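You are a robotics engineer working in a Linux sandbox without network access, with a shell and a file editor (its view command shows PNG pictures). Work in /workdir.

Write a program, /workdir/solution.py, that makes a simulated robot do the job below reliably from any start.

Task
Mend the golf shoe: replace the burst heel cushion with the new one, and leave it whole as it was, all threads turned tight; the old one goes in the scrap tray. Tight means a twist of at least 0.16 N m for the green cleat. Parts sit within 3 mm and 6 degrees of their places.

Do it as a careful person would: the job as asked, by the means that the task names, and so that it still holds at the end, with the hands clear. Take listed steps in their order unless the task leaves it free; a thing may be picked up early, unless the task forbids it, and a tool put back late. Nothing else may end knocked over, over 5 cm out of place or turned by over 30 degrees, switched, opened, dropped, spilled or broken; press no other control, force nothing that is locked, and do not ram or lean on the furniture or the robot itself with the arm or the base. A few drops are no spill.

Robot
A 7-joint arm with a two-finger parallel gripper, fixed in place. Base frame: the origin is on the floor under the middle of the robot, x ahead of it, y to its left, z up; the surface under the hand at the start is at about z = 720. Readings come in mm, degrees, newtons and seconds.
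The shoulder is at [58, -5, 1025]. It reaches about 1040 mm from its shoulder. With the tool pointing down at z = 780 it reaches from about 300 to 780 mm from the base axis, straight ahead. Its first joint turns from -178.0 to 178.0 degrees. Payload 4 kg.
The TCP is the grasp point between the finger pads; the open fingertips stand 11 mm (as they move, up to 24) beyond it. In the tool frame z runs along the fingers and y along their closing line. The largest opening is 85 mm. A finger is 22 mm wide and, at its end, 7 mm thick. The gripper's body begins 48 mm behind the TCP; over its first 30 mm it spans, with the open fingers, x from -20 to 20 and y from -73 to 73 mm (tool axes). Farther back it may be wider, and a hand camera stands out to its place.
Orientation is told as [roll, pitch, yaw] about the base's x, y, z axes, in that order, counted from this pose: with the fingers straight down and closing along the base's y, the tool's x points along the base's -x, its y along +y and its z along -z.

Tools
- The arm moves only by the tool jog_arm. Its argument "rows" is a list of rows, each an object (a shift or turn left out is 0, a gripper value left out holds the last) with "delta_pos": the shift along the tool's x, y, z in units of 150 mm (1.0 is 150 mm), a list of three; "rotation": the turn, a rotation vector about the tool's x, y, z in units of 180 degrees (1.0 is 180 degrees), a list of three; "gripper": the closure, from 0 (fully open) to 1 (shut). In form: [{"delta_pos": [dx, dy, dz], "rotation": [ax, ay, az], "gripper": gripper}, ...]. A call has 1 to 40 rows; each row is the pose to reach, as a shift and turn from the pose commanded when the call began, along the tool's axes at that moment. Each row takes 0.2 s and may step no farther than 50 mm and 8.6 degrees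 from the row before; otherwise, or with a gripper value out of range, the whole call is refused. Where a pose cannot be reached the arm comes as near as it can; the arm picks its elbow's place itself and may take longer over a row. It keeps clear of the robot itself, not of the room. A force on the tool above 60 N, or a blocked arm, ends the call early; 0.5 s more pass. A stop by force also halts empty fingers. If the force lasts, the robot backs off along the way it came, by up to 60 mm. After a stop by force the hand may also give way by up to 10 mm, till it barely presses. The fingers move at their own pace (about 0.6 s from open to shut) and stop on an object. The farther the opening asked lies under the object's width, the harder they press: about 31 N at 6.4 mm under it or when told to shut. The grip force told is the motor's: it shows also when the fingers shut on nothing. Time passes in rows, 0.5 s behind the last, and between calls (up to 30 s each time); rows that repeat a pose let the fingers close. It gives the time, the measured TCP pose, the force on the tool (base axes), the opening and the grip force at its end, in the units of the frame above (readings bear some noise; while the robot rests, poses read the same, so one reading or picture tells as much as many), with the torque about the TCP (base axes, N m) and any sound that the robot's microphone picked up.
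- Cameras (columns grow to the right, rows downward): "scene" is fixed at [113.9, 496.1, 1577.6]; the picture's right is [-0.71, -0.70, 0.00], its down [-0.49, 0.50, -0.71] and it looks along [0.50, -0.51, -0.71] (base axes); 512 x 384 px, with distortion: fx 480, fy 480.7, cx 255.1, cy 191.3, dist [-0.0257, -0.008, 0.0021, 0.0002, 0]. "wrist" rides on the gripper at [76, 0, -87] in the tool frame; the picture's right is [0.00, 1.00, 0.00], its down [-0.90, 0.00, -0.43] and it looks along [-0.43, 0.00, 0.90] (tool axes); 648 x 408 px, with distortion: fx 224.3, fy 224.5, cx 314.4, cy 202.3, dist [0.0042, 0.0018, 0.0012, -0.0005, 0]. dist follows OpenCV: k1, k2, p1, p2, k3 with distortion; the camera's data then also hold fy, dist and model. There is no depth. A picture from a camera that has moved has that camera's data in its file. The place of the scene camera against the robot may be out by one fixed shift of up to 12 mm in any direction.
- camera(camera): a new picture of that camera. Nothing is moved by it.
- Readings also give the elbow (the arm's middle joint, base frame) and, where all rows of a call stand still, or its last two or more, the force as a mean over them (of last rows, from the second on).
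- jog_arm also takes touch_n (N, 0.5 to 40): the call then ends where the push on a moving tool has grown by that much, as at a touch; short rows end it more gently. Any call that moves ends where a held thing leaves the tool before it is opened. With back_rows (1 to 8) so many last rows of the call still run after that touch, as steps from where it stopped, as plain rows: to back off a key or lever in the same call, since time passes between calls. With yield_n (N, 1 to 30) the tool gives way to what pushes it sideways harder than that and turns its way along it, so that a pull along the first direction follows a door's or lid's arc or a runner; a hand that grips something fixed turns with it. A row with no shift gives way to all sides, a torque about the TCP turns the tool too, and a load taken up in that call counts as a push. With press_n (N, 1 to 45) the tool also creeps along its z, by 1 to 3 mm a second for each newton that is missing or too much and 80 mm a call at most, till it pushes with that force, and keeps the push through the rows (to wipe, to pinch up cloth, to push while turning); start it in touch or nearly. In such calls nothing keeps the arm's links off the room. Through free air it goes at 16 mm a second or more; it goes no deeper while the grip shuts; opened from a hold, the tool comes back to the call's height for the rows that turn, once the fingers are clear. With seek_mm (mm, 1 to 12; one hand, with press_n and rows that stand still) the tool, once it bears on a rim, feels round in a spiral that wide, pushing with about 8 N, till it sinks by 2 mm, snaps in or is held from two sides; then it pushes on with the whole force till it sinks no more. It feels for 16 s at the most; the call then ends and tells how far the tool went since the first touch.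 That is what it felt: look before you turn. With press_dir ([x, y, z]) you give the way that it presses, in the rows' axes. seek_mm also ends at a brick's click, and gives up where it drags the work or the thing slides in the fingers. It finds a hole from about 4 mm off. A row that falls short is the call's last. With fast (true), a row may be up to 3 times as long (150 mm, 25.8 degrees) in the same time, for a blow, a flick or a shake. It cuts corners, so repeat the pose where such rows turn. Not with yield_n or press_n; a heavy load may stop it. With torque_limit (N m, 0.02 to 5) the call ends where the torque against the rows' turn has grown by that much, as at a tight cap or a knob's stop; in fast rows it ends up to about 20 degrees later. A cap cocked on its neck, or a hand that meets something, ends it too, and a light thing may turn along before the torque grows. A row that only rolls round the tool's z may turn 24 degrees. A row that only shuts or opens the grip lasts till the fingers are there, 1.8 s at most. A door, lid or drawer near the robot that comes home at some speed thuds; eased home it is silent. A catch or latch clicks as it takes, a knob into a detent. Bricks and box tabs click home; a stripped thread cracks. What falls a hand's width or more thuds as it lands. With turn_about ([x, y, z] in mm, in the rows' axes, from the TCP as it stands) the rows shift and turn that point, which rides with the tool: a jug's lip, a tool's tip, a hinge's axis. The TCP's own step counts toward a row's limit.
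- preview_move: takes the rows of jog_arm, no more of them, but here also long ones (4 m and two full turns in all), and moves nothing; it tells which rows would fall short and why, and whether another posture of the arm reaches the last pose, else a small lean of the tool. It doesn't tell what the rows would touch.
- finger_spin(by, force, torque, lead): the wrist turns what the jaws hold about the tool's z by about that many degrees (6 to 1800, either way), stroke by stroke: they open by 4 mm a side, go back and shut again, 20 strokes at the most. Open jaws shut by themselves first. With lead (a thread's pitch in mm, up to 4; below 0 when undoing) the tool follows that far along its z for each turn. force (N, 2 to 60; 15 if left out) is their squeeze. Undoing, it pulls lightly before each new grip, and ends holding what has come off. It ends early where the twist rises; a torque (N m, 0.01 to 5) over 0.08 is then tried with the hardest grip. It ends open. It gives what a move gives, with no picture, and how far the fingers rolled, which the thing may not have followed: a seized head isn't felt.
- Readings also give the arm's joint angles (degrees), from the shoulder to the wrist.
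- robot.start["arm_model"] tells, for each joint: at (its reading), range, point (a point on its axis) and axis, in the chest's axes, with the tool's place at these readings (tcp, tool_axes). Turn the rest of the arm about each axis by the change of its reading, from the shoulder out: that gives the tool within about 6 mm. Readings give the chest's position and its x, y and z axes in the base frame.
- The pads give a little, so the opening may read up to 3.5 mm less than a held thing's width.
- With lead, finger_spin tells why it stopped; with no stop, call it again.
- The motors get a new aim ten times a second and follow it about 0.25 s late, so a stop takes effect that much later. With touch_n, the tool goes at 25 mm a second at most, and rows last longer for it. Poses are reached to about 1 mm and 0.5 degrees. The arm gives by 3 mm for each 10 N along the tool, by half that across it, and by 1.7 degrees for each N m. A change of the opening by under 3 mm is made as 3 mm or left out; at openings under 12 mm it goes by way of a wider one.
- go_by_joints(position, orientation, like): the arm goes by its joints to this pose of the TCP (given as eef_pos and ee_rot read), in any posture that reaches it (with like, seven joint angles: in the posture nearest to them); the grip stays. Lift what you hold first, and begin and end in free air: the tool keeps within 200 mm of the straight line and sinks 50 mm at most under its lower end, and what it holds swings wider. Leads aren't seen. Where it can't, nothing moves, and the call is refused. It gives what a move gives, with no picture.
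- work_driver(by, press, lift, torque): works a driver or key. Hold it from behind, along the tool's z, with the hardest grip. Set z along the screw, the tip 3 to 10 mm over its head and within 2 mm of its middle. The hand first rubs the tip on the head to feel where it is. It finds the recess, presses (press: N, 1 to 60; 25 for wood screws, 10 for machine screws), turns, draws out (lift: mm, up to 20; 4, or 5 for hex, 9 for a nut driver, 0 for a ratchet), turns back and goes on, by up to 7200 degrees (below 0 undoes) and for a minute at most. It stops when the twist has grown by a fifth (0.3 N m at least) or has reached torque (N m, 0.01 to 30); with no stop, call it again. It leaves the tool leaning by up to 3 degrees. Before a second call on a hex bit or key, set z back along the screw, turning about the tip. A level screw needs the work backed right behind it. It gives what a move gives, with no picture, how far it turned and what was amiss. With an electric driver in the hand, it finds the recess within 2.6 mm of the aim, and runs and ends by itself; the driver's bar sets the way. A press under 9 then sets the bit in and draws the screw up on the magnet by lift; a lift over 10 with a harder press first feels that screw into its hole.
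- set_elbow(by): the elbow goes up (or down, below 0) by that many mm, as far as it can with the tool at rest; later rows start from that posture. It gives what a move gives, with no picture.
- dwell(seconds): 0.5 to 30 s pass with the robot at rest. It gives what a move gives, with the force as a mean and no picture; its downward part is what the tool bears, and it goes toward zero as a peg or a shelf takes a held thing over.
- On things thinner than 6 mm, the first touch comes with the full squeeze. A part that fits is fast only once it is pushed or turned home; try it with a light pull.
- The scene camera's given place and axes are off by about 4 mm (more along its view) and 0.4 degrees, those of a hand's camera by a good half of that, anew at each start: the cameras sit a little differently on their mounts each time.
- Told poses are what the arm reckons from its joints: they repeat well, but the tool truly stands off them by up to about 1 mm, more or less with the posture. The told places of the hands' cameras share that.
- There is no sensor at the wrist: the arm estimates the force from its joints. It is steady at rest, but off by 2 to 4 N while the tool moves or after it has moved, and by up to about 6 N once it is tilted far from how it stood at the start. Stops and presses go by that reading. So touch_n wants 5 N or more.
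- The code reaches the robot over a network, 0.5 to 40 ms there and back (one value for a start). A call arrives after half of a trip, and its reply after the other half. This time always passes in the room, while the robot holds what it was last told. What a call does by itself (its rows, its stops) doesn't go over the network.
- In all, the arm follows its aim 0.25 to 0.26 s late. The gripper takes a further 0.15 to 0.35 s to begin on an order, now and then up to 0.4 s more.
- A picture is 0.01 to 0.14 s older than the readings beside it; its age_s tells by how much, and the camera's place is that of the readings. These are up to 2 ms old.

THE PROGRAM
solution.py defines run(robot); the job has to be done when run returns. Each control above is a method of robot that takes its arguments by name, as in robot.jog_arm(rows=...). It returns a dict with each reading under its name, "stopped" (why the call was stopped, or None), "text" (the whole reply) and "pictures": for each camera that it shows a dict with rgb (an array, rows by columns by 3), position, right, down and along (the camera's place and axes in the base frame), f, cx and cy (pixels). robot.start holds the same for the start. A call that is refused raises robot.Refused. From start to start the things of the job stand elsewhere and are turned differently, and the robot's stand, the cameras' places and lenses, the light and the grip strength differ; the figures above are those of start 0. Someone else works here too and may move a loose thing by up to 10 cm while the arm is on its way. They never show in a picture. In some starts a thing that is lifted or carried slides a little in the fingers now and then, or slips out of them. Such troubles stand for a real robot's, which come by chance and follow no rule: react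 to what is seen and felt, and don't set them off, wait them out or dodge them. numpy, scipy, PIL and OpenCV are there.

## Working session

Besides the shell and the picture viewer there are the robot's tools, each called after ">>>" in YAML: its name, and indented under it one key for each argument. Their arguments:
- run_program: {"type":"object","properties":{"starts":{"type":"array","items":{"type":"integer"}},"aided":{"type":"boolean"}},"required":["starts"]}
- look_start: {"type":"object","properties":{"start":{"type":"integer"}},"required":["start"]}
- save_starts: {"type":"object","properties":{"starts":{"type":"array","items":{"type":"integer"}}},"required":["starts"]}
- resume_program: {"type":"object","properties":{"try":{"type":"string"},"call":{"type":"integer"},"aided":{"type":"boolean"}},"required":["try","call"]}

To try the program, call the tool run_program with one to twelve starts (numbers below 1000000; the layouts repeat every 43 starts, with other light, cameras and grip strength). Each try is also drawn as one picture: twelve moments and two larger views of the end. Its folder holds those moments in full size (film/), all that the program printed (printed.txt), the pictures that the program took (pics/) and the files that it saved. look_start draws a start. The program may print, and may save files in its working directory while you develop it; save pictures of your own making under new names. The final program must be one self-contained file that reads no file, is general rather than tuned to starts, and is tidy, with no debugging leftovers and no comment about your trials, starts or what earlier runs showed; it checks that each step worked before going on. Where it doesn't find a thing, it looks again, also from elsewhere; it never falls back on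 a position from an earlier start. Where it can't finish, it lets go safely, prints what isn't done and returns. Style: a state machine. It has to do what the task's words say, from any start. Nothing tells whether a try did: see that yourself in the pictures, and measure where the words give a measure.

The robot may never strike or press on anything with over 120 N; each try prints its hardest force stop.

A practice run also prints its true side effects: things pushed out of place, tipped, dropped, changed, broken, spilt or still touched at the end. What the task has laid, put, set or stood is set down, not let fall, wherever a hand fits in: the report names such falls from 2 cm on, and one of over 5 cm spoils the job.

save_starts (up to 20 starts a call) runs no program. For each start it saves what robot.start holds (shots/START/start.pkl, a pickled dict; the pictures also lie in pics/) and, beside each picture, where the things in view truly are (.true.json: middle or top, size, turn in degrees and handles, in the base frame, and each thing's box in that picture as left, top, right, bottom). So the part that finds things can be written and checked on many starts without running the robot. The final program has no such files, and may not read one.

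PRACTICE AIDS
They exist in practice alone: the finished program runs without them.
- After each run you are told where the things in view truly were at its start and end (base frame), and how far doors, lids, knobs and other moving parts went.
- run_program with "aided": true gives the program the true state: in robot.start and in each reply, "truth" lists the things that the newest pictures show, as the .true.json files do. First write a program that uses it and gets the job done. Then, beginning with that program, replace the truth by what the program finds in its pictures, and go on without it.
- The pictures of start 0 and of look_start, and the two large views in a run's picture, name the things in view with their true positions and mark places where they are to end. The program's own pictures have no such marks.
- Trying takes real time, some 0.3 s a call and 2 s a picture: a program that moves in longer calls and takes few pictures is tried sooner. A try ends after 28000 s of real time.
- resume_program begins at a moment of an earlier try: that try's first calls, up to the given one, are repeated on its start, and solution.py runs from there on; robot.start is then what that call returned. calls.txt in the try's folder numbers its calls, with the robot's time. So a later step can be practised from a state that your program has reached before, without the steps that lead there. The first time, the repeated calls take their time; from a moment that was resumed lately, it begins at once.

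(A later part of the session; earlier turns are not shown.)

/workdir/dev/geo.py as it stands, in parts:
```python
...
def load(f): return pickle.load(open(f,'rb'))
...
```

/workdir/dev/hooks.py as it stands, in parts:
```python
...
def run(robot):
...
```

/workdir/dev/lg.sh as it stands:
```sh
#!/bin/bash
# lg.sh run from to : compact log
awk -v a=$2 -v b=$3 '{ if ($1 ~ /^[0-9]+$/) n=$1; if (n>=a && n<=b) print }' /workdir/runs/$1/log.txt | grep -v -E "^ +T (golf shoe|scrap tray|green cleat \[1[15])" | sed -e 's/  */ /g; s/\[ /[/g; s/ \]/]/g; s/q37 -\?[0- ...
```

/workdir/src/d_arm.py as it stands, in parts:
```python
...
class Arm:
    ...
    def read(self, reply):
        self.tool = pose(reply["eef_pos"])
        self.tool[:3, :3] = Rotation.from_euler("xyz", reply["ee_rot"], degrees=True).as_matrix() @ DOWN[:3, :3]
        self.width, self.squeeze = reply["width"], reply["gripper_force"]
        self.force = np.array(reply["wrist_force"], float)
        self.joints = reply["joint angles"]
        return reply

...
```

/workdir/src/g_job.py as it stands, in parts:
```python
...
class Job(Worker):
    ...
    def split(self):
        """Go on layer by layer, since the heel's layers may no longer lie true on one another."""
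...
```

>>> run_program:
  starts: [26,31,5,28,12,1,16,20,3,7,10,14]
  aided: true

```text
start 26: the program ran to its end; ended at 782 s after 388 calls; force stops 0; side effects: none; picture: runs/020_start26/film.png
truly, at the start (base frame, mm): new cushion middle [412.0, -500.0, 738.0], turned -22.0 degrees; orange heel wedge middle [601.0, -366.0, 868.0], turned -135.0 degrees; grey shank plate middle [586.0, -382.0, 881.0], turned -135.0 degrees; black heel tread middle [601.0, -366.0, 882.0], turned -135.0 degrees; green cleat middle [504.0, -433.0, 882.0], turned -135.0 degrees; green cleat middle [531.0, -459.0, 882.0], turned -135.0 degrees; green cleat middle [487.0, -476.0, 882.0], turned -135.0 degrees; green cleat middle [622.0, -344.0, 892.0], turned -135.0 degrees; green cleat middle [578.0, -388.0, 892.0], turned -135.0 degrees; scrap tray top [784.0, -217.0, 734.0], turned -135.0 degrees
truly, at the end (base frame, mm): new cushion middle [600.0, -366.0, 864.0], turned -135.0 degrees; orange heel wedge middle [406.0, -388.0, 737.0], turned 44.0 degrees; grey shank plate middle [424.0, -357.0, 750.0], turned 44.0 degrees; black heel tread middle [694.0, -89.0, 734.0], turned -135.0 degrees; green cleat middle [504.0, -433.0, 882.0], turned -135.0 degrees; green cleat middle [531.0, -459.0, 882.0], turned -135.0 degrees; green cleat middle [487.0, -476.0, 882.0], turned -135.0 degrees; green cleat middle [544.0, -236.0, 736.0], turned 45.0 degrees; green cleat middle [502.0, -279.0, 736.0], turned 45.0 degrees; burst heel cushion middle [786.0, -218.0, 742.0], turned -45.0 degrees; scrap tray top [784.0, -217.0, 734.0], turned -135.0 degrees; golf shoe middle [554.0, -412.0, 813.0], turned -135.0 degrees; golf shoe board middle [529.0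, -387.0, 725.0], turned -135.0 degrees; leaflet middle [541.0, -768.0, 853.0], turned -133.0 degrees
Stopped: no headway in the state 'approach'.
Not done: fit the heel wedge.
Not done: fit the shank plate.
Not done: fit the heel tread.
Not done: fit the front heel cleat.
Not done: fit the rear heel cleat.
Not done: tighten the front heel cleat.
Not done: tighten the rear heel cleat.
Not done: look in the tray for the burst cushion.
Not done: look over the heel's three layers.
find_shoe uns par | uns par | loc app par DROP recover loc split loc app par | loc app par par par | loc app | app scrap check_scrap | loc app loc app ins | app loc app app loc app app loc app app loc app app loc app app loc app app loc app loc real 1726

start 31: the program ran to its end; ended at 1066 s after 592 calls; force stops 0; side effects: golf cleat on the floor; picture: runs/020_start31/film.png
truly, at the start (base frame, mm): new cushion middle [691.0, -475.0, 738.0], turned 113.0 degrees; orange heel wedge middle [684.0, -184.0, 868.0], turned -90.0 degrees; grey shank plate middle [684.0, -206.0, 881.0], turned -90.0 degrees; black heel tread middle [684.0, -184.0, 882.0], turned -90.0 degrees; green cleat middle [662.0, -300.0, 882.0], turned -90.0 degrees; green cleat middle [700.0, -300.0, 882.0], turned -90.0 degrees; green cleat middle [681.0, -342.0, 882.0], turned -90.0 degrees; green cleat middle [683.0, -154.0, 892.0], turned -90.0 degrees; green cleat middle [683.0, -216.0, 892.0], turned -90.0 degrees; scrap tray top [708.0, 50.0, 734.0], turned -90.0 degrees
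truly, at the end (base frame, mm): orange heel wedge middle [684.0, -185.0, 868.0], turned -90.0 degrees; grey shank plate middle [684.0, -206.0, 881.0], turned -90.0 degrees; black heel tread middle [684.0, -185.0, 882.0], turned -91.0 degrees; green cleat middle [662.0, -300.0, 882.0], turned -90.0 degrees; green cleat middle [700.0, -300.0, 882.0], turned -90.0 degrees; green cleat middle [681.0, -342.0, 882.0], turned -90.0 degrees; green cleat middle [683.0, -216.0, 892.0], turned 153.0 degrees; burst heel cushion middle [708.0, 51.0, 742.0], turned -90.0 degrees; scrap tray top [708.0, 50.0, 734.0], turned -90.0 degrees; golf shoe middle [683.0, -249.0, 813.0], turned -90.0 degrees; golf shoe board middle [648.0, -250.0, 725.0], turned -90.0 degrees; scrap tray middle [708.0, 50.0, 742.0], turned -90.0 degrees
Stopped: the rear heel cleat is not to be found.
Not done: fit the rear heel cleat.
Not done: tighten the front heel cleat.
Not done: tighten the rear heel cleat.
Not done: look in the tray for the burst cushion.
Not done: look over the heel's three layers.
find_shoe uns par | uns par recover loc app par | loc app par DROP recover loc split loc app par | loc app par | loc app | app scrap check_scrap | loc app par recover loc app ins | app recover loc app ins | app ins | app ins | app ins scr | app ins DROP recover loc topple loc app loc app loc app loc app par recover loc topple real 2350

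start 5: the program ran to its end; ended at 1014 s after 490 calls; force stops 0; side effects: none; picture: runs/020_start5/film.png
truly, at the start (base frame, mm): new cushion middle [554.0, -215.0, 738.0], turned 7.0 degrees; orange heel wedge middle [634.0, 16.0, 868.0], turned -90.0 degrees; grey shank plate middle [634.0, -6.0, 881.0], turned -90.0 degrees; black heel tread middle [634.0, 16.0, 882.0], turned -90.0 degrees; green cleat middle [612.0, -100.0, 882.0], turned -90.0 degrees; green cleat middle [650.0, -100.0, 882.0], turned -90.0 degrees; green cleat middle [631.0, -142.0, 882.0], turned -90.0 degrees; green cleat middle [633.0, 46.0, 892.0], turned -90.0 degrees; green cleat middle [633.0, -16.0, 892.0], turned -90.0 degrees; scrap tray top [658.0, 250.0, 734.0], turned -90.0 degrees; golf shoe middle [633.0, -49.0, 813.0], turned -90.0 degrees
truly, at the end (base frame, mm): orange heel wedge middle [635.0, 16.0, 868.0], turned -90.0 degrees; grey shank plate middle [634.0, -6.0, 881.0], turned -90.0 degrees; black heel tread middle [634.0, 15.0, 882.0], turned -90.0 degrees; green cleat middle [612.0, -100.0, 882.0], turned -90.0 degrees; green cleat middle [650.0, -100.0, 882.0], turned -90.0 degrees; green cleat middle [631.0, -142.0, 882.0], turned -90.0 degrees; green cleat middle [633.0, 46.0, 892.0], turned 99.0 degrees; green cleat middle [633.0, -16.0, 892.0], turned 53.0 degrees; burst heel cushion middle [658.0, 252.0, 742.0], turned -90.0 degrees; scrap tray top [658.0, 250.0, 734.0], turned -90.0 degrees; golf shoe middle [633.0, -49.0, 813.0], turned -90.0 degrees; golf shoe board middle [598.0, -50.0, 725.0], turned -90.0 degrees; scrap tray middle [658.0, 250.0, 742.0], turned -90.0 degrees; leaflet middle [886.0, -353.0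, 853.0], turned -91.0 degrees
The shoe is mended, and the burst cushion lies in the scrap tray.
find_shoe uns par | uns par | loc app par DROP recover loc split loc app par par par | loc app par | loc app | app scrap check_scrap | loc app par app loc app par app ins | app ins | app ins | app ins | app ins scr | app ins DROP recover loc app ins scr | scr | scr | check_scrap | inspect | real 2477

start 28: the program ran to its end; ended at 464 s after 228 calls; force stops 0; side effects: none; picture: runs/020_start28/film.png
truly, at the start (base frame, mm): new cushion middle [653.0, -9.0, 738.0], turned -178.0 degrees; orange heel wedge middle [634.0, 216.0, 868.0], turned -90.0 degrees; grey shank plate middle [634.0, 194.0, 881.0], turned -90.0 degrees; black heel tread middle [634.0, 216.0, 882.0], turned -90.0 degrees; green cleat middle [612.0, 100.0, 882.0], turned -90.0 degrees; green cleat middle [650.0, 100.0, 882.0], turned -90.0 degrees; green cleat middle [631.0, 58.0, 882.0], turned -90.0 degrees; green cleat middle [633.0, 246.0, 892.0], turned -90.0 degrees; green cleat middle [633.0, 184.0, 892.0], turned -90.0 degrees; scrap tray top [658.0, 450.0, 734.0], turned -90.0 degrees
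truly, at the end (base frame, mm): new cushion middle [653.0, -9.0, 738.0], turned -178.0 degrees; orange heel wedge middle [562.0, 166.0, 750.0], turned -97.0 degrees; grey shank plate middle [521.0, 140.0, 747.0], turned -95.0 degrees; black heel tread middle [564.0, 398.0, 734.0], turned -90.0 degrees; green cleat middle [612.0, 100.0, 882.0], turned -90.0 degrees; green cleat middle [650.0, 100.0, 882.0], turned -90.0 degrees; green cleat middle [631.0, 58.0, 882.0], turned -90.0 degrees; green cleat middle [504.0, 268.0, 736.0], turned 90.0 degrees; green cleat middle [501.0, 209.0, 736.0], turned 83.0 degrees; burst heel cushion middle [633.0, 215.0, 864.0], turned -90.0 degrees; scrap tray top [658.0, 450.0, 734.0], turned -90.0 degrees; golf shoe middle [633.0, 151.0, 813.0], turned -90.0 degrees; golf shoe board middle [598.0, 150.0, 725.0], turned -90.0 degrees; scrap tray middle [658.0, 450.0, 742.0], turned -90.0 degrees; leaflet middle [872.0, -152.0, 853.0], turned -88.0 degrees
Stopped: no headway in the state 'locate'.
Not done: set aside the shank plate.
Not done: set aside the heel wedge.
Not done: scrap the burst cushion.
Not done: fit the new cushion.
Not done: fit the heel wedge.
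Not done: fit the shank plate.
Not done: fit the heel tread.
Not done: fit the front heel cleat.
Not done: fit the rear heel cleat.
Not done: tighten the front heel cleat.
Not done: tighten the rear heel cleat.
Not done: look in the tray for the burst cushion.
Not done: look over the heel's three layers.
find_shoe uns par | uns par | loc app par DROP recover loc split loc app par | loc app loc app loc app loc app loc app loc app loc app loc app loc app loc app loc app recover loc app loc app loc app real 1209

start 12: the program ran to its end; ended at 2164 s after 881 calls; force stops 0; side effects: none; picture: runs/020_start12/film.png
truly, at the start (base frame, mm): new cushion middle [582.0, -325.0, 738.0], turned 177.0 degrees; orange heel wedge middle [634.0, -84.0, 868.0], turned -90.0 degrees; grey shank plate middle [634.0, -106.0, 881.0], turned -90.0 degrees; black heel tread middle [634.0, -84.0, 882.0], turned -90.0 degrees; green cleat middle [612.0, -200.0, 882.0], turned -90.0 degrees; green cleat middle [650.0, -200.0, 882.0], turned -90.0 degrees; green cleat middle [631.0, -242.0, 882.0], turned -90.0 degrees; green cleat middle [633.0, -54.0, 892.0], turned -90.0 degrees; green cleat middle [633.0, -116.0, 892.0], turned -90.0 degrees; scrap tray top [658.0, 150.0, 734.0], turned -90.0 degrees; golf shoe middle [633.0, -149.0, 813.0], turned -90.0 degrees
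truly, at the end (base frame, mm): orange heel wedge middle [633.0, -85.0, 868.0], turned -90.0 degrees; grey shank plate middle [634.0, -105.0, 881.0], turned -90.0 degrees; black heel tread middle [634.0, -84.0, 882.0], turned -91.0 degrees; green cleat middle [612.0, -200.0, 882.0], turned -90.0 degrees; green cleat middle [650.0, -200.0, 882.0], turned -90.0 degrees; green cleat middle [631.0, -242.0, 882.0], turned -90.0 degrees; green cleat middle [503.0, -33.0, 736.0], turned 90.0 degrees; green cleat middle [502.0, -82.0, 736.0], turned -41.0 degrees; burst heel cushion middle [657.0, 151.0, 742.0], turned -90.0 degrees; scrap tray top [658.0, 150.0, 734.0], turned -90.0 degrees; golf shoe middle [633.0, -150.0, 813.0], turned -90.0 degrees; golf shoe board middle [598.0, -150.0, 725.0], turned -90.0 degrees; scrap tray middle [658.0, 150.0, 742.0], turned -90.0 degrees
Stopped: no headway in the state 'approach'.
Not done: fit the front heel cleat.
Not done: fit the rear heel cleat.
Not done: tighten the front heel cleat.
Not done: tighten the rear heel cleat.
Not done: look in the tray for the burst cushion.
Not done: look over the heel's three layers.
find_shoe uns par | uns par | loc app par | app scrap check_scrap | loc app par app ins | app ins DROP recover loc split loc app par | loc app par | loc app | app ins | app ins | app ins | app loc app par DROP recover loc topple loc app par app ins scr loc app uns par app turn_over loc topple loc app ins scr loc app uns par app turn_over loc topple loc app ins scr loc app uns par app turn_over loc topple loc app ins scr loc app uns par real 5350

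start 1: the program ran to its end; ended at 561 s after 250 calls; force stops 0; side effects: none; picture: runs/020_start1/film.png
truly, at the start (base frame, mm): new cushion middle [609.0, -248.0, 738.0], turned 176.0 degrees; orange heel wedge middle [634.0, 16.0, 868.0], turned -90.0 degrees; grey shank plate middle [634.0, -6.0, 881.0], turned -90.0 degrees; black heel tread middle [634.0, 16.0, 882.0], turned -90.0 degrees; green cleat middle [612.0, -100.0, 882.0], turned -90.0 degrees; green cleat middle [650.0, -100.0, 882.0], turned -90.0 degrees; green cleat middle [631.0, -142.0, 882.0], turned -90.0 degrees; green cleat middle [633.0, 46.0, 892.0], turned -90.0 degrees; green cleat middle [633.0, -16.0, 892.0], turned -90.0 degrees; scrap tray top [658.0, 250.0, 734.0], turned -90.0 degrees
truly, at the end (base frame, mm): new cushion middle [609.0, -248.0, 738.0], turned 176.0 degrees; orange heel wedge middle [547.0, -46.0, 747.0], turned -96.0 degrees; grey shank plate middle [509.0, 274.0, 736.0], turned -89.0 degrees; black heel tread middle [505.0, 296.0, 737.0], turned -90.0 degrees; green cleat middle [612.0, -100.0, 882.0], turned -90.0 degrees; green cleat middle [650.0, -100.0, 882.0], turned -90.0 degrees; green cleat middle [631.0, -142.0, 882.0], turned -90.0 degrees; green cleat middle [504.0, 68.0, 736.0], turned 89.0 degrees; green cleat middle [503.0, 8.0, 736.0], turned 90.0 degrees; burst heel cushion middle [633.0, 15.0, 864.0], turned -90.0 degrees; scrap tray top [658.0, 250.0, 734.0], turned -90.0 degrees; scrap tray middle [658.0, 250.0, 742.0], turned -90.0 degrees; golf shoe middle [633.0, -49.0, 813.0], turned -90.0 degrees; golf shoe board middle [598.0, -50.0, 725.0], turned -90.0 degrees
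Stopped: row 18 steps farther than a row can; nothing moved.
Not done: set aside the shank plate.
Not done: set aside the heel wedge.
Not done: scrap the burst cushion.
Not done: fit the new cushion.
Not done: fit the heel wedge.
Not done: fit the shank plate.
Not done: fit the heel tread.
Not done: fit the front heel cleat.
Not done: fit the rear heel cleat.
Not done: tighten the front heel cleat.
Not done: tighten the rear heel cleat.
Not done: look in the tray for the burst cushion.
Not done: look over the heel's three layers.
find_shoe uns par | uns par | loc app par DROP recover loc split loc app par | loc app loc app loc app loc app real 1391

start 16: the program ran to its end; ended at 994 s after 443 calls; force stops 0; side effects: none; picture: runs/020_start16/film.png
truly, at the start (base frame, mm): new cushion middle [575.0, -242.0, 738.0], turned -122.0 degrees; orange heel wedge middle [634.0, 16.0, 868.0], turned -90.0 degrees; grey shank plate middle [634.0, -6.0, 881.0], turned -90.0 degrees; black heel tread middle [634.0, 16.0, 882.0], turned -90.0 degrees; green cleat middle [612.0, -100.0, 882.0], turned -90.0 degrees; green cleat middle [650.0, -100.0, 882.0], turned -90.0 degrees; green cleat middle [631.0, -142.0, 882.0], turned -90.0 degrees; green cleat middle [633.0, 46.0, 892.0], turned -90.0 degrees; green cleat middle [633.0, -16.0, 892.0], turned -90.0 degrees; scrap tray top [658.0, 250.0, 734.0], turned -90.0 degrees; golf shoe middle [633.0, -49.0, 813.0], turned -90.0 degrees
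truly, at the end (base frame, mm): orange heel wedge middle [635.0, 15.0, 868.0], turned -90.0 degrees; grey shank plate middle [635.0, -6.0, 881.0], turned -90.0 degrees; black heel tread middle [635.0, 15.0, 882.0], turned -90.0 degrees; green cleat middle [612.0, -100.0, 882.0], turned -90.0 degrees; green cleat middle [650.0, -100.0, 882.0], turned -90.0 degrees; green cleat middle [631.0, -142.0, 882.0], turned -90.0 degrees; green cleat middle [633.0, 46.0, 892.0], turned -35.0 degrees; green cleat middle [633.0, -16.0, 892.0], turned -128.0 degrees; burst heel cushion middle [657.0, 256.0, 742.0], turned -89.0 degrees; scrap tray top [658.0, 250.0, 734.0], turned -90.0 degrees; golf shoe middle [633.0, -49.0, 813.0], turned -90.0 degrees; golf shoe board middle [598.0, -50.0, 725.0], turned -90.0 degrees; scrap tray middle [658.0, 250.0, 742.0], turned -90.0 degrees; leaflet middle [868.0, -345.0, 853.0], turned -92.0 degrees
The shoe is mended, and the burst cushion lies in the scrap tray.
find_shoe uns par DROP recover loc app par | uns par DROP recover loc app loc app par | loc app par | app scrap DROP recover loc app scrap recover loc app scrap check_scrap | loc app app par app ins ins par app ins | app ins | app ins scr | app ins scr | scr | scr | check_scrap | inspect | real 2544

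start 20: the program ran to its end; ended at 1463 s after 818 calls; force stops 0; side effects: none; picture: runs/020_start20/film.png
truly, at the start (base frame, mm): new cushion middle [637.0, -353.0, 738.0], turned -176.0 degrees; orange heel wedge middle [634.0, -84.0, 868.0], turned -90.0 degrees; grey shank plate middle [634.0, -106.0, 881.0], turned -90.0 degrees; black heel tread middle [634.0, -84.0, 882.0], turned -90.0 degrees; green cleat middle [612.0, -200.0, 882.0], turned -90.0 degrees; green cleat middle [650.0, -200.0, 882.0], turned -90.0 degrees; green cleat middle [631.0, -242.0, 882.0], turned -90.0 degrees; green cleat middle [633.0, -54.0, 892.0], turned -90.0 degrees; green cleat middle [633.0, -116.0, 892.0], turned -90.0 degrees; scrap tray top [658.0, 150.0, 734.0], turned -90.0 degrees
truly, at the end (base frame, mm): orange heel wedge middle [634.0, -85.0, 868.0], turned -90.0 degrees; grey shank plate middle [634.0, -106.0, 881.0], turned -90.0 degrees; black heel tread middle [634.0, -85.0, 882.0], turned -90.0 degrees; green cleat middle [612.0, -200.0, 882.0], turned -90.0 degrees; green cleat middle [650.0, -200.0, 882.0], turned -90.0 degrees; green cleat middle [631.0, -242.0, 882.0], turned -90.0 degrees; green cleat middle [502.0, -33.0, 736.0], turned 90.0 degrees; green cleat middle [558.0, -121.0, 742.0], turned 90.0 degrees; burst heel cushion middle [658.0, 154.0, 742.0], turned -90.0 degrees; scrap tray top [658.0, 150.0, 734.0], turned -90.0 degrees; golf shoe middle [633.0, -149.0, 813.0], turned -90.0 degrees; golf shoe board middle [598.0, -150.0, 725.0], turned -90.0 degrees; scrap tray middle [658.0, 150.0, 742.0], turned -90.0 degrees
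Stopped: no headway in the state 'locate'.
Not done: fit the front heel cleat.
Not done: fit the rear heel cleat.
Not done: tighten the front heel cleat.
Not done: tighten the rear heel cleat.
Not done: look in the tray for the burst cushion.
Not done: look over the heel's three layers.
find_shoe uns par | uns par | loc app par | app scrap DROP recover loc app scrap check_scrap | loc app ins | app ins | app ins DROP recover loc topple loc topple loc topple loc topple loc app drag loc topple loc topple loc topple loc topple loc topple loc topple loc topple loc topple loc topple real 2754

start 3: the program ran to its end; ended at 1085 s after 635 calls; force stops 0; side effects: none; picture: runs/020_start3/film.png
truly, at the start (base frame, mm): new cushion middle [669.0, -320.0, 738.0], turned 36.0 degrees; orange heel wedge middle [634.0, -84.0, 868.0], turned -90.0 degrees; grey shank plate middle [634.0, -106.0, 881.0], turned -90.0 degrees; black heel tread middle [634.0, -84.0, 882.0], turned -90.0 degrees; green cleat middle [612.0, -200.0, 882.0], turned -90.0 degrees; green cleat middle [650.0, -200.0, 882.0], turned -90.0 degrees; green cleat middle [631.0, -242.0, 882.0], turned -90.0 degrees; green cleat middle [633.0, -54.0, 892.0], turned -90.0 degrees; green cleat middle [633.0, -116.0, 892.0], turned -90.0 degrees; scrap tray top [658.0, 150.0, 734.0], turned -90.0 degrees
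truly, at the end (base frame, mm): new cushion middle [669.0, -320.0, 738.0], turned 36.0 degrees; orange heel wedge middle [634.0, -84.0, 868.0], turned -90.0 degrees; grey shank plate middle [634.0, -106.0, 881.0], turned -90.0 degrees; black heel tread middle [634.0, -85.0, 882.0], turned -90.0 degrees; green cleat middle [612.0, -200.0, 882.0], turned -90.0 degrees; green cleat middle [650.0, -200.0, 882.0], turned -90.0 degrees; green cleat middle [631.0, -242.0, 882.0], turned -90.0 degrees; green cleat middle [607.0, -12.0, 742.0], turned 14.0 degrees; green cleat middle [633.0, -116.0, 892.0], turned -90.0 degrees; scrap tray top [658.0, 150.0, 734.0], turned -90.0 degrees; golf shoe middle [633.0, -149.0, 813.0], turned -90.0 degrees; scrap tray middle [658.0, 150.0, 742.0], turned -90.0 degrees; golf shoe board middle [598.0, -150.0, 725.0], turned -90.0 degrees
Stopped: no headway in the state 'locate'.
Not done: unscrew the rear heel cleat.
Not done: unscrew the front heel cleat.
Not done: set aside the heel's three layers.
Not done: scrap the burst cushion.
Not done: fit the new cushion.
Not done: fit the heel's three layers.
Not done: fit the front heel cleat.
Not done: fit the rear heel cleat.
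Not done: tighten the front heel cleat.
Not done: tighten the rear heel cleat.
Not done: look in the tray for the burst cushion.
Not done: look over the heel's three layers.
find_shoe uns par DROP recover loc topple loc topple loc topple loc topple loc topple loc topple loc topple loc topple loc topple loc topple loc topple loc topple loc topple loc topple real 1932

start 7: the program ran to its end; ended at 1060 s after 549 calls; force stops 0; side effects: none; picture: runs/020_start7/film.png
truly, at the start (base frame, mm): new cushion middle [664.0, -17.0, 738.0], turned -145.0 degrees; orange heel wedge middle [634.0, 216.0, 868.0], turned -90.0 degrees; grey shank plate middle [634.0, 194.0, 881.0], turned -90.0 degrees; black heel tread middle [634.0, 216.0, 882.0], turned -90.0 degrees; green cleat middle [612.0, 100.0, 882.0], turned -90.0 degrees; green cleat middle [650.0, 100.0, 882.0], turned -90.0 degrees; green cleat middle [631.0, 58.0, 882.0], turned -90.0 degrees; green cleat middle [633.0, 246.0, 892.0], turned -90.0 degrees; green cleat middle [633.0, 184.0, 892.0], turned -90.0 degrees; scrap tray top [658.0, 450.0, 734.0], turned -90.0 degrees; golf shoe middle [633.0, 151.0, 813.0], turned -90.0 degrees
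truly, at the end (base frame, mm): new cushion middle [664.0, -17.0, 738.0], turned -145.0 degrees; orange heel wedge middle [634.0, 216.0, 868.0], turned -90.0 degrees; grey shank plate middle [634.0, 194.0, 881.0], turned -90.0 degrees; black heel tread middle [634.0, 216.0, 882.0], turned -90.0 degrees; green cleat middle [612.0, 100.0, 882.0], turned -90.0 degrees; green cleat middle [650.0, 100.0, 882.0], turned -90.0 degrees; green cleat middle [631.0, 58.0, 882.0], turned -90.0 degrees; green cleat middle [503.0, 260.0, 736.0], turned 64.0 degrees; green cleat middle [553.0, 176.0, 742.0], turned -65.0 degrees; scrap tray top [658.0, 450.0, 734.0], turned -90.0 degrees; golf shoe middle [633.0, 151.0, 813.0], turned -90.0 degrees; golf shoe board middle [598.0, 150.0, 725.0], turned -90.0 degrees; scrap tray middle [658.0, 450.0, 742.0], turned -90.0 degrees
Stopped: no headway in the state 'locate'.
Not done: unscrew the front heel cleat.
Not done: set aside the heel's three layers.
Not done: scrap the burst cushion.
Not done: fit the new cushion.
Not done: fit the heel's three layers.
Not done: fit the front heel cleat.
Not done: fit the rear heel cleat.
Not done: tighten the front heel cleat.
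Not done: tighten the rear heel cleat.
Not done: look in the tray for the burst cushion.
Not done: look over the heel's three layers.
find_shoe uns par DROP recover loc topple loc app drag loc app drag loc app drag loc app par | uns par DROP recover loc app loc app topple loc app loc app topple loc app loc app topple loc app loc app topple loc app loc app topple loc topple loc app loc topple loc app real 2002

start 10: the program ran to its end; ended at 625 s after 251 calls; force stops 0; side effects: none; picture: runs/020_start10/film.png
truly, at the start (base frame, mm): new cushion middle [664.0, -374.0, 738.0], turned -148.0 degrees; orange heel wedge middle [634.0, -84.0, 868.0], turned -90.0 degrees; grey shank plate middle [634.0, -106.0, 881.0], turned -90.0 degrees; black heel tread middle [634.0, -84.0, 882.0], turned -90.0 degrees; green cleat middle [612.0, -200.0, 882.0], turned -90.0 degrees; green cleat middle [650.0, -200.0, 882.0], turned -90.0 degrees; green cleat middle [631.0, -242.0, 882.0], turned -90.0 degrees; green cleat middle [633.0, -54.0, 892.0], turned -90.0 degrees; green cleat middle [633.0, -116.0, 892.0], turned -90.0 degrees; scrap tray top [658.0, 150.0, 734.0], turned -90.0 degrees; golf shoe middle [633.0, -149.0, 813.0], turned -90.0 degrees
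truly, at the end (base frame, mm): new cushion middle [664.0, -374.0, 738.0], turned -148.0 degrees; orange heel wedge middle [634.0, -85.0, 868.0], turned -90.0 degrees; grey shank plate middle [634.0, -106.0, 881.0], turned -90.0 degrees; black heel tread middle [634.0, -85.0, 882.0], turned -90.0 degrees; green cleat middle [612.0, -200.0, 882.0], turned -90.0 degrees; green cleat middle [650.0, -200.0, 882.0], turned -90.0 degrees; green cleat middle [631.0, -242.0, 882.0], turned -90.0 degrees; green cleat middle [503.0, -33.0, 736.0], turned 142.0 degrees; green cleat middle [560.0, -106.0, 743.0], turned -114.0 degrees; scrap tray top [658.0, 150.0, 734.0], turned -90.0 degrees; golf shoe middle [633.0, -149.0, 813.0], turned -90.0 degrees; golf shoe board middle [598.0, -150.0, 725.0], turned -90.0 degrees; scrap tray middle [658.0, 150.0, 742.0], turned -90.0 degrees
Stopped: no headway in the state 'locate'.
Not done: unscrew the front heel cleat.
Not done: set aside the heel's three layers.
Not done: scrap the burst cushion.
Not done: fit the new cushion.
Not done: fit the heel's three layers.
Not done: fit the front heel cleat.
Not done: fit the rear heel cleat.
Not done: tighten the front heel cleat.
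Not done: tighten the rear heel cleat.
Not done: look in the tray for the burst cushion.
Not done: look over the heel's three layers.
find_shoe uns par DROP recover loc app par | uns par DROP recover loc app drag loc app drag loc app drag loc app drag loc app drag loc app drag loc app drag loc app drag loc app drag loc app drag loc app drag loc app drag loc app drag loc app drag real 1455

start 14: the program ran to its end; ended at 651 s after 274 calls; force stops 0; side effects: none; picture: runs/020_start14/film.png
truly, at the start (base frame, mm): new cushion middle [704.0, -121.0, 738.0], turned -58.0 degrees; orange heel wedge middle [634.0, 116.0, 868.0], turned -90.0 degrees; grey shank plate middle [634.0, 94.0, 881.0], turned -90.0 degrees; black heel tread middle [634.0, 116.0, 882.0], turned -90.0 degrees; green cleat middle [612.0, 0.0, 882.0], turned -90.0 degrees; green cleat middle [650.0, 0.0, 882.0], turned -90.0 degrees; green cleat middle [631.0, -42.0, 882.0], turned -90.0 degrees; green cleat middle [633.0, 146.0, 892.0], turned -90.0 degrees; green cleat middle [633.0, 84.0, 892.0], turned -90.0 degrees; scrap tray top [658.0, 350.0, 734.0], turned -90.0 degrees
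truly, at the end (base frame, mm): new cushion middle [710.0, -33.0, 738.0], turned 162.0 degrees; orange heel wedge middle [504.0, 84.0, 737.0], turned -90.0 degrees; grey shank plate middle [504.0, 62.0, 750.0], turned -90.0 degrees; black heel tread middle [504.0, 84.0, 751.0], turned -90.0 degrees; green cleat middle [612.0, 0.0, 882.0], turned -90.0 degrees; green cleat middle [650.0, 0.0, 882.0], turned -90.0 degrees; green cleat middle [631.0, -42.0, 882.0], turned -90.0 degrees; green cleat middle [503.0, 334.0, 736.0], turned -51.0 degrees; green cleat middle [488.0, 166.0, 736.0], turned -51.0 degrees; burst heel cushion middle [658.0, 351.0, 742.0], turned -90.0 degrees; scrap tray top [658.0, 350.0, 734.0], turned -90.0 degrees; golf shoe middle [633.0, 51.0, 813.0], turned -90.0 degrees; leaflet middle [880.0, -191.0, 853.0], turned -93.0 degrees; golf shoe board middle [598.0, 50.0, 725.0], turned -90.0 degrees
Stopped: there is no room to reach the new cushion.
Not done: fit the new cushion.
Not done: fit the heel's three layers.
Not done: fit the front heel cleat.
Not done: fit the rear heel cleat.
Not done: tighten the front heel cleat.
Not done: tighten the rear heel cleat.
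Not done: look in the tray for the burst cushion.
Not done: look over the heel's three layers.
find_shoe uns par DROP recover loc app par | uns par DROP recover loc app par | loc app par | app scrap check_scrap | loc app par DROP recover loc app drag loc app drag loc app drag loc app drag loc app drag loc app drag loc app drag loc app drag loc app drag real 1535
```

```bash
cd /workdir; for r in 020_start31 019_start31 020_start16 020_start28; do echo "--- $r"; grep -B3 "^== recover" runs/$r/log.txt | grep -v -E "^--|^ +" | sed -e 's/  */ /g' | cut -c1-210; done
```

```text
--- 020_start31
47 259s jog 20 [ 612.6 -196.3 964.7] [ 0.3 -0.1 -159.7] F [ 0.2 1.2 -0.4] w 22.9 34.4 q37 0 40 
48 262s jog 17 [ 575.6 -187.6 965.7] [ -0.1 0. 132. ] F [0.7 1.2 1.8] w 0.0 27.5 q37 16 -21 stopped in row 11: the held thing left the tool; the commanded pose is now the measured one heard: thud
== recover the front heel cleat (call 48, real 802)
94 325s jog 6 [ 553.3 -323.4 839.9] [ 0.2 0.3 90.3] F [0. 2.3 0.2] w 57.4 34.3 q37 21 -45 
STAGED DROP ['set', 'three', 'z-20'] [ 138.71 -129.13 -20. ]
95 326s jog 4 [ 553.5 -323.9 788.9] [ 0.4 0.2 90.3] F [-1.2 1.9 0.5] w 79.9 0.0 q37 20 -44 
== recover the heel's three layers (call 95, real 938)
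212 478s jog 4 [ 526.3 -407.8 965.4] [ -0.3 -40. 0.3] F [2.1 0.1 1.5] w 34.4 34.4 q37 4 -87 
213 480s jog 8 [ 525.8 -408. 801.2] [ -0.2 -40. 0.3] F [0.3 1.7 1.2] w 21.1 0.0 q37 -7 -58 stopped in row 8: the held thing left the tool; the commanded pose is now the measured one heard: thud
== recover the new cushion (call 213, real 1219)
260 538s jog 1 [ 553.5 -323.4 752. ] [ 0.2 -0.1 85.7] F [1.5 2.7 0.9] w 57.4 34.4 q37 9 -55 
== lift the heel wedge (call 260, real 1320)
261 540s jog 9 {'touch_n': 15} [ 553.6 -322.9 782.7] [ 0.2 -0.1 85.7] F [ 0.2 1.2 -1.2] w 46.2 0.1 q37 9 -55 stopped in row 7: the held thing left the tool; the commanded pose is now the measured one
== recover the heel wedge (call 261, real 1323)
410 829s jog 4 [ 652. -209.1 965.1] [-0.1 0.1 89.4] F [0. 2.2 1.4] w 23.3 34.9 q37 15 -65 
STAGED DROP ['fit', 'rear', 'y-30'] [ 23.68 -30. 105.02]
411 830s jog 2 [ 682.8 -234.9 965.8] [-0.1 0. 89.9] F [ 0.1 2.5 -0.1] w 46.2 0.1 q37 15 -65 heard: thud
== recover the rear heel cleat (call 411, real 1995)
520 picture
521 984s jog 11 [ 499.7 -175.3 965.3] [ 0.2 0. 137.7] F [ 0.7 2. -0.9] w 11.5 0.1 q37 1 -20 stopped in row 4: the held thing left the tool; the commanded pose is now the measured one
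== recover the rear heel cleat (call 521, real 2219)
--- 019_start31
72 297s jog 6 [ 554.1 -274.9 840.8] [ 0.4 0. 89.8] F [2.2 1.5 0.4] w 57.4 34.7 q37 22 -48 
STAGED DROP ['set', 'three', 'z-20'] [ 90.17 -129.04 -20. ]
73 300s jog 4 [ 554.1 -274.7 786.7] [ 0.4 0. 89.8] F [0.6 1.6 1.1] w 80.3 0.0 q37 22 -46 
== recover the heel's three layers (call 73, real 650)
523 993s jog 4 [ 653.8 -208.7 965. ] [ 0. -0.1 89.9] F [-1.4 2.9 0.6] w 23.3 34.9 q37 14 -65 
STAGED DROP ['fit', 'rear', 'y-30'] [ 23.82 -30. 104.96]
524 994s jog 2 [ 682.3 -234.5 965.4] [ 0.1 -0.1 89.9] F [-0.1 1.2 0.1] w 46.2 0.1 q37 14 -66 heard: thud
== recover the rear heel cleat (call 524, real 1840)
--- 020_start16
STAGED DROP ['unscrew', 'rear', 'y-70'] [-40.41 -70. 104.28]
31 143s jog 20 [509.2 63. 965.9] [ -0.3 -0.1 102.8] F [-2.4 0.6 0.3] w 46.0 0.1 q37 19 -77 heard: thud
32 144s jog 2 [503.5 63.8 965.1] [ 0.1 0.3 90. ] F [-2.7 -2. -0.7] w 46.0 0.0 q37 22 -89 
== recover the rear heel cleat (call 32, real 409)
STAGED DROP ['unscrew', 'front', 'y-25'] [ 24.32 -25. 102.36]
73 302s jog 20 [549.2 6. 964.7] [ -0.1 -0.2 -173.6] F [-0.3 -1. -0.9] w 46.0 0.1 q37 -2 5 
74 306s jog 15 [503.3 18.7 966. ] [-0.1 -0.3 90.1] F [-0.2 -0.1 0.1] w 46.0 0.0 q37 20 -84 
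== recover the front heel cleat (call 74, real 885)
150 391s jog 2 [639.1 75.8 967.7] [-0.2 -0.1 90.3] F [-1.6 -1.3 -0.7] w 32.3 39.5 q37 21 -88 
STAGED DROP ['scrap', 'burst', 'x-60'] [-60. 5.64 107.71]
151 393s jog 5 [654.4 236.5 975.7] [ 0.1 -0.1 89.7] F [-1.1 0. -0.9] w 56.5 0.1 q37 21 -105 heard: thud
== recover the burst cushion (call 151, real 1095)
== scrap the burst cushion (call 170, real 1141)
171 425s jog 5 [680.7 108.5 965.7] [ -0.2 -20.1 -76.5] F [ 0.8 -0.3 0.7] w 32.3 39.6 q37 0 82 
172 426s jog 20 [677. 128.8 966.5] [ 0. -16.9 -105.8] F [-1.2 -0.7 1.4] w 21.2 0.0 q37 2 59 stopped in row 6: the held thing left the tool; the commanded pose is now the measured one heard: thud
== recover the burst cushion (call 172, real 1147)
--- 020_start28
71 290s jog 3 [563.1 156.2 965. ] [ 0.1 -0.1 90. ] F [-1.1 0.2 -2.1] w 57.2 31.9 q37 23 -96 
STAGED DROP ['set', 'three', 'y-70'] [ 59.46 -70. 105.04]
72 291s jog 3 [503.3 114. 965.7] [ 0. -0.3 90.1] F [-0.1 1.7 0.8] w 80.5 0.1 q37 24 -94 heard: thud
== recover the heel's three layers (call 72, real 907)
199 432s jog 1 [506.4 98.5 768.5] [ 21.4 2.3 -97. ] F [0.7 0.6 0. ] w 12.1 31.9 q37 13 48 
== lift the shank plate (call 199, real 1159)
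200 433s jog 9 {'touch_n': 15} [505.9 98.9 791.6] [ 21.4 2.3 -97. ] F [-0.1 1.2 -1. ] w 0.0 26.2 q37 11 49 stopped in row 6: the held thing left the tool; the commanded pose is now the measured one
== recover the shank plate (call 200, real 1162)
```

```bash
cd /workdir; python3 - <<'E'
import glob,re,pickle,numpy as np,collections
tot=collections.Counter()
for f in sorted(glob.glob('runs/*/log.txt')):
    L=open(f).read().split('\n'); run=f.split('/')[1]
    if int(run[:3])<10: continue
    carries=sum(l.startswith('== lift') for l in L) or sum(l.startswith(('== grasp','== unscrew')) for l in L)
    st=''; out=[]
    try: ck=pickle.load(open(f'runs/{run}/ck.pkl','rb')); shoe=list(ck.values())[-1]['shoe']
    except Exception: shoe=None
    for i,l in enumerate(L):
        if l.startswith('=='): st=l.split('(')[0][3:]
        if 'left the tool' in l and not L[i-1].startswith('STAGED'):
            m=re.findall(r'\[([^\]]*)\]',l); p=np.array(m[0].split(),float)
            q=(np.linalg.inv(shoe)@np.r_[p,1])[:3].round() if shoe is not None else p
            out.append(f"{st}@{q}{' thud' if 'thud' in l else ''}")
    tot['runs']+=1; tot['carries']+=carries; tot['slips']+=len(out); tot['sliprun']+=bool(out)
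    if out: print(run,carries,'; '.join(out))
print(tot)
E
```

```text
016_start0 12 park the front heel cleat @[  42. -104.   25.] thud
016_start2 5 scrap the burst cushion @[-168.  -66.  115.] thud
016_start26 5 scrap the burst cushion @[-198.  -38.  109.] thud
017_start17 10 lift the heel's three layers @[11.  1. 60.]
017_start7 9 park the new cushion @[-238. -130.  106.]
018_start13 9 scrap the burst cushion @[-200.   -3.  114.] thud
018_start20 10 insert the heel's three layers @[  90. -131.   79.]
019_start1 3 grasp the heel tread @[  57. -150.  -91.]
019_start26 16 lift the heel's three layers @[ 9. -0. 61.]
019_start8 19 park the shank plate @[-266. -126.  -15.] thud
020_start16 14 scrap the burst cushion @[-114.   44.  106.] thud
020_start28 5 lift the shank plate @[ 116. -127.  -69.]
020_start31 16 park the front heel cleat @[   3. -108.  105.] thud; park the new cushion @[ 224. -157.  -59.] thud; lift the heel wedge @[ 138. -129.  -78.]; park the rear heel cleat @[  -9. -184.  105.]
Counter({'carries': 570, 'runs': 72, 'slips': 16, 'sliprun': 13})
```

```bash
cd /workdir; grep -n "^== " runs/020_start10/log.txt | sed -n '14,26p'; bash dev/lg.sh 020_start10 62 100 230
```

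```text
90:== park the rear heel cleat (call 49, real 458)
100:== end_task the rear heel cleat (call 57, real 482)
101:== begin_task the front heel cleat (call 57, real 482)
107:== unscrew the front heel cleat (call 61, real 489)
114:== lift the front heel cleat (call 66, real 868)
116:== deliver the front heel cleat (call 67, real 874)
117:== park the front heel cleat (call 67, real 874)
124:== recover the front heel cleat (call 71, real 893)
127:== locate the front heel cleat (call 73, real 897)
146:== approach the front heel cleat (call 78, real 910)
147:== drag the front heel cleat (call 78, real 910)
165:== locate the front heel cleat (call 84, real 939)
186:== approach the front heel cleat (call 91, real 958)
62 180s jog 1 [631.8 -115.7 933.8] [-0.2 0.1 89.7] F [-0.9 0. -0.6] w 36.5 0.1 -69 
63 182s jog 5 {'touch_n': 6.0} [633. -115.5 912.5] [-0.1 0.1 89.8] F [-0.4 -0.7 1.1] w 36.5 0.1 -68 
64 picture
 spot r4 n1 A [29.78 0.27 23.9 -0.15 0.03 5.56] sup 0.99 seen 1.00
65 258s fin 0 {'by': -1800, 'lead': -1.25, 'torque': 0.6} [632.2 -116.1 915.7] [0.1 -0.7 -10.8] F [-0.5 -0.2 0.] w 34.8 0.1 162 fingers rolled: -980.0 strokes: 6
66 276s fin 0 {'by': -1800, 'lead': -1.25, 'torque': 0.6} [631.6 -116.4 921.2] [0.4 -0.6 -10.9] F [-0.2 0.1 -0.8] w 22.7 40.4 163 it has come off its thread and is still held fingers rolled: -180.0 strokes: 2
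== lift the front heel cleat (call 66, real 868)
67 279s jog 9 {'touch_n': 15} [631.8 -115.5 963.7] [0.4 -0.7 -10.9] F [-0.2 -0.5 -0.8] w 22.7 40.8 164 
== deliver the front heel cleat (call 67, real 874)
== park the front heel cleat (call 67, real 874)
68 picture
 see_hold True [0.31 -0.31 -27. -0.05 0.04 -0.]
69 283s jog 19 [572.7 -105.4 964.4] [0.2 -0.5 -130.8] F [-0.2 -0.4 0.7] w 22.7 40.8 55 
STAGED DROP ['unscrew', 'front', 'y-60'] [20.88 -60. 103.98]
70 288s jog 20 [514.8 -94.6 964.5] [0. 0. 115.] F [-0.2 -1. 1.4] w 45.9 0.0 -47 heard: thud
71 289s jog 4 [502.4 -92.9 964.7] [-0.1 -0.1 89.5] F [0.7 0.2 0.] w 45.9 0.0 -70 
== recover the front heel cleat (call 71, real 893)
72 290s jog 1 [502.4 -92.8 965.] [-0.1 -0.1 90.] F [-0.4 0.5 0.3] w 35.9 0.0 -69 
73 291s jog 3 [502.7 -92.7 1010.1] [-0.2 -0.1 90.] F [-0.8 -0.3 -0.6] w 35.9 0.0 -70 
== locate the front heel cleat (call 73, real 897)
 T new cushion [289.2 32.5 -122.2] -148.0 0
 T orange heel wedge [0.3 1.2 7.8] -90.0 0
 T grey shank plate [21.3 1.3 20.8] -90.0 0
 T black heel tread [0.3 1.2 21.8] -90.0 0
 T green cleat [-51.1 -130. -124.2] 142.0 180
 T green cleat [21.6 -59.7 -108.2] -131.0 0
74 292s jog 4 [632.2 -134.9 964.2] [0.3 -0.2 89.7] F [-0.9 0.4 -0.5] w 85.3 0.1 -68 
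75 293s jog 1 [632.9 -135.3 965.7] [0.1 -0.1 89.7] F [-0.3 0. 0.4] w 85.3 0.0 -68 
76 picture
 watch_shoe True [632.76 -84.99 860.25] -90.25
77 297s jog 3 [503.8 -100.4 974.9] [0.1 -0.1 89.7] F [0.7 -0.1 0.2] w 85.3 0.1 -69 
78 picture
 spot r260 n1 A [17.91 -56.36 -125.94 4.19 -0.12 100.49] sup 0.97 seen 1.00
== approach the front heel cleat (call 78, real 910)
== drag the front heel cleat (call 78, real 910)
 T new cushion [288.9 32.5 -122.2] -148.0 0
 T orange heel wedge [0. 1.2 7.8] -90.0 0
 T grey shank plate [21. 1.3 20.8] -90.0 0
 T black heel tread [0. 1.2 21.8] -90.0 0
 T green cleat [-51.4 -130. -124.2] 142.0 180
 T green cleat [21.3 -59.7 -108.2] -131.0 0
79 302s jog 20 [555.9 -104.9 966.4] [0.6 36.2 -178.4] F [-1.5 -2.5 0.] w 0.0 29.7 27 
80 303s jog 2 [561. -105.2 965.7] [0.2 39.9 -169.4] F [-2.4 -2.2 0.5] w 0.0 29.2 42 
81 308s jog 20 {'touch_n': 20} [559.8 -105.8 865.7] [0.1 39.9 -169.6] F [-2. -3.5 -0.5] w 0.0 29.6 44 
82 312s jog 14 {'touch_n': 20} [560. -105.4 795.1] [0.1 39.9 -169.5] F [-2.2 -2.8 0.9] w 0.0 29.4 49 
83 313s jog 12 {'touch_n': 6.0} [560.6 -105.5 783.5] [0.1 39.9 -169.5] F [-1.5 -3.4 1.8] w 0.0 29.3 49 row 6: TOUCH
84 314s jog 2 [560. -105.4 808.5] [0.1 39.8 -169.6] F [-1.9 -2.6 -1.2] w 0.0 29.9 48 
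== locate the front heel cleat (call 84, real 939)
 T new cushion [288.9 32.5 -122.2] -148.0 0
 T orange heel wedge [0. 1.2 7.8] -90.0 0
 T grey shank plate [21. 1.3 20.8] -90.0 0
 T black heel tread [0. 1.2 21.8] -90.0 0
 T green cleat [-51.4 -130. -124.2] 142.0 180
 T green cleat [21.3 -59.7 -108.2] -131.0 0
85 316s jog 5 [559.9 -105.8 965.4] [0.2 39.9 -169.7] F [-1.6 -2.7 -0.1] w 0.0 29.8 41 
86 320s jog 20 [625.3 -132.9 965.2] [0.1 3.6 98.8] F [-0.4 0.5 -0.9] w 84.8 0.1 -62 
87 321s jog 2 [631.9 -135.6 965.2] [-0.2 0.3 89.3] F [-0.4 -0.3 0.6] w 84.8 0.1 -68 
88 322s jog 1 [632.1 -134.9 964.9] [-0.3 -0.2 89.9] F [-0.3 0.1 1.2] w 84.8 0.1 -68 
89 picture
 watch_shoe True [632.78 -85.01 860.25] -90.25
90 325s jog 2 [575.8 -110.2 975.1] [0.1 0. 89.8] F [0.4 0.5 0.7] w 84.8 0.1 -68 
91 picture
 spot r260 n1 A [17.29 -60.03 -125.53 4.59 -1.48 98.55] sup 0.95 seen 1.00
== approach the front heel cleat (call 91, real 958)
== drag the front heel cleat (call 91, real 958)
 T new cushion [288.8 32.5 -122.2] -148.0 0
 T orange heel wedge [-0. 1.2 7.8] -90.0 0
 T grey shank plate [21. 1.3 20.8] -90.0 0
 T black heel tread [-0. 1.2 21.8] -90.0 0
 T green cleat [-51.4 -130. -124.2] 142.0 180
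 T green cleat [21.3 -59.7 -108.2] -131.0 0
92 330s jog 20 [558.4 -104.2 966.6] [-0.1 36.3 179.2] F [-0.6 -2.7 -0.6] w 0.0 23.0 27 
93 331s jog 2 [557.1 -104.2 965.5] [0.2 40. -171.7] F [-0.2 -4. 0.] w 0.0 22.2 43 
94 333s jog 7 [556.6 -103.3 795.8] [0.1 40. -171.6] F [-1.5 -2.7 1.] w 0.0 22.5 47 
95 334s jog 12 {'touch_n': 6.0} [556.4 -103.9 783.4] [0.2 40. -171.7] F [-1.6 -3.2 0.6] w 0.0 22.5 47 row 7: TOUCH
96 335s jog 2 [557.3 -105. 808.6] [0.2 40. -171.7] F [-1.3 -3.1 -0.9] w 0.0 22.3 46 
== locate the front heel cleat (call 96, real 975)
 T new cushion [288.8 32.5 -122.2] -148.0 0
 T orange heel wedge [-0. 1.2 7.8] -90.0 0
 T grey shank plate [21. 1.3 20.8] -90.0 0
 T black heel tread [-0. 1.2 21.8] -90.0 0
 T green cleat [-51.4 -130. -124.2] 142.0 180
 T green cleat [21.2 -58.7 -108.2] -131.0 0
97 337s jog 5 [556.9 -104.8 965.2] [0.2 40. -171.7] F [-2. -2.9 -0.6] w 0.0 22.8 39 
98 341s jog 20 [626.6 -132.7 964.4] [0.1 3.2 98.9] F [-0.3 0.1 -0.4] w 84.8 0.0 -61 
99 342s jog 2 [633. -135.8 965.2] [0. -0.3 89.8] F [-0.5 -0.6 1.1] w 84.8 0.0 -67 
100 343s jog 1 [632.9 -135.9 965.2] [0. -0.3 89.9] F [-0.5 -0.5 1.] w 84.8 0.1 -67 
```

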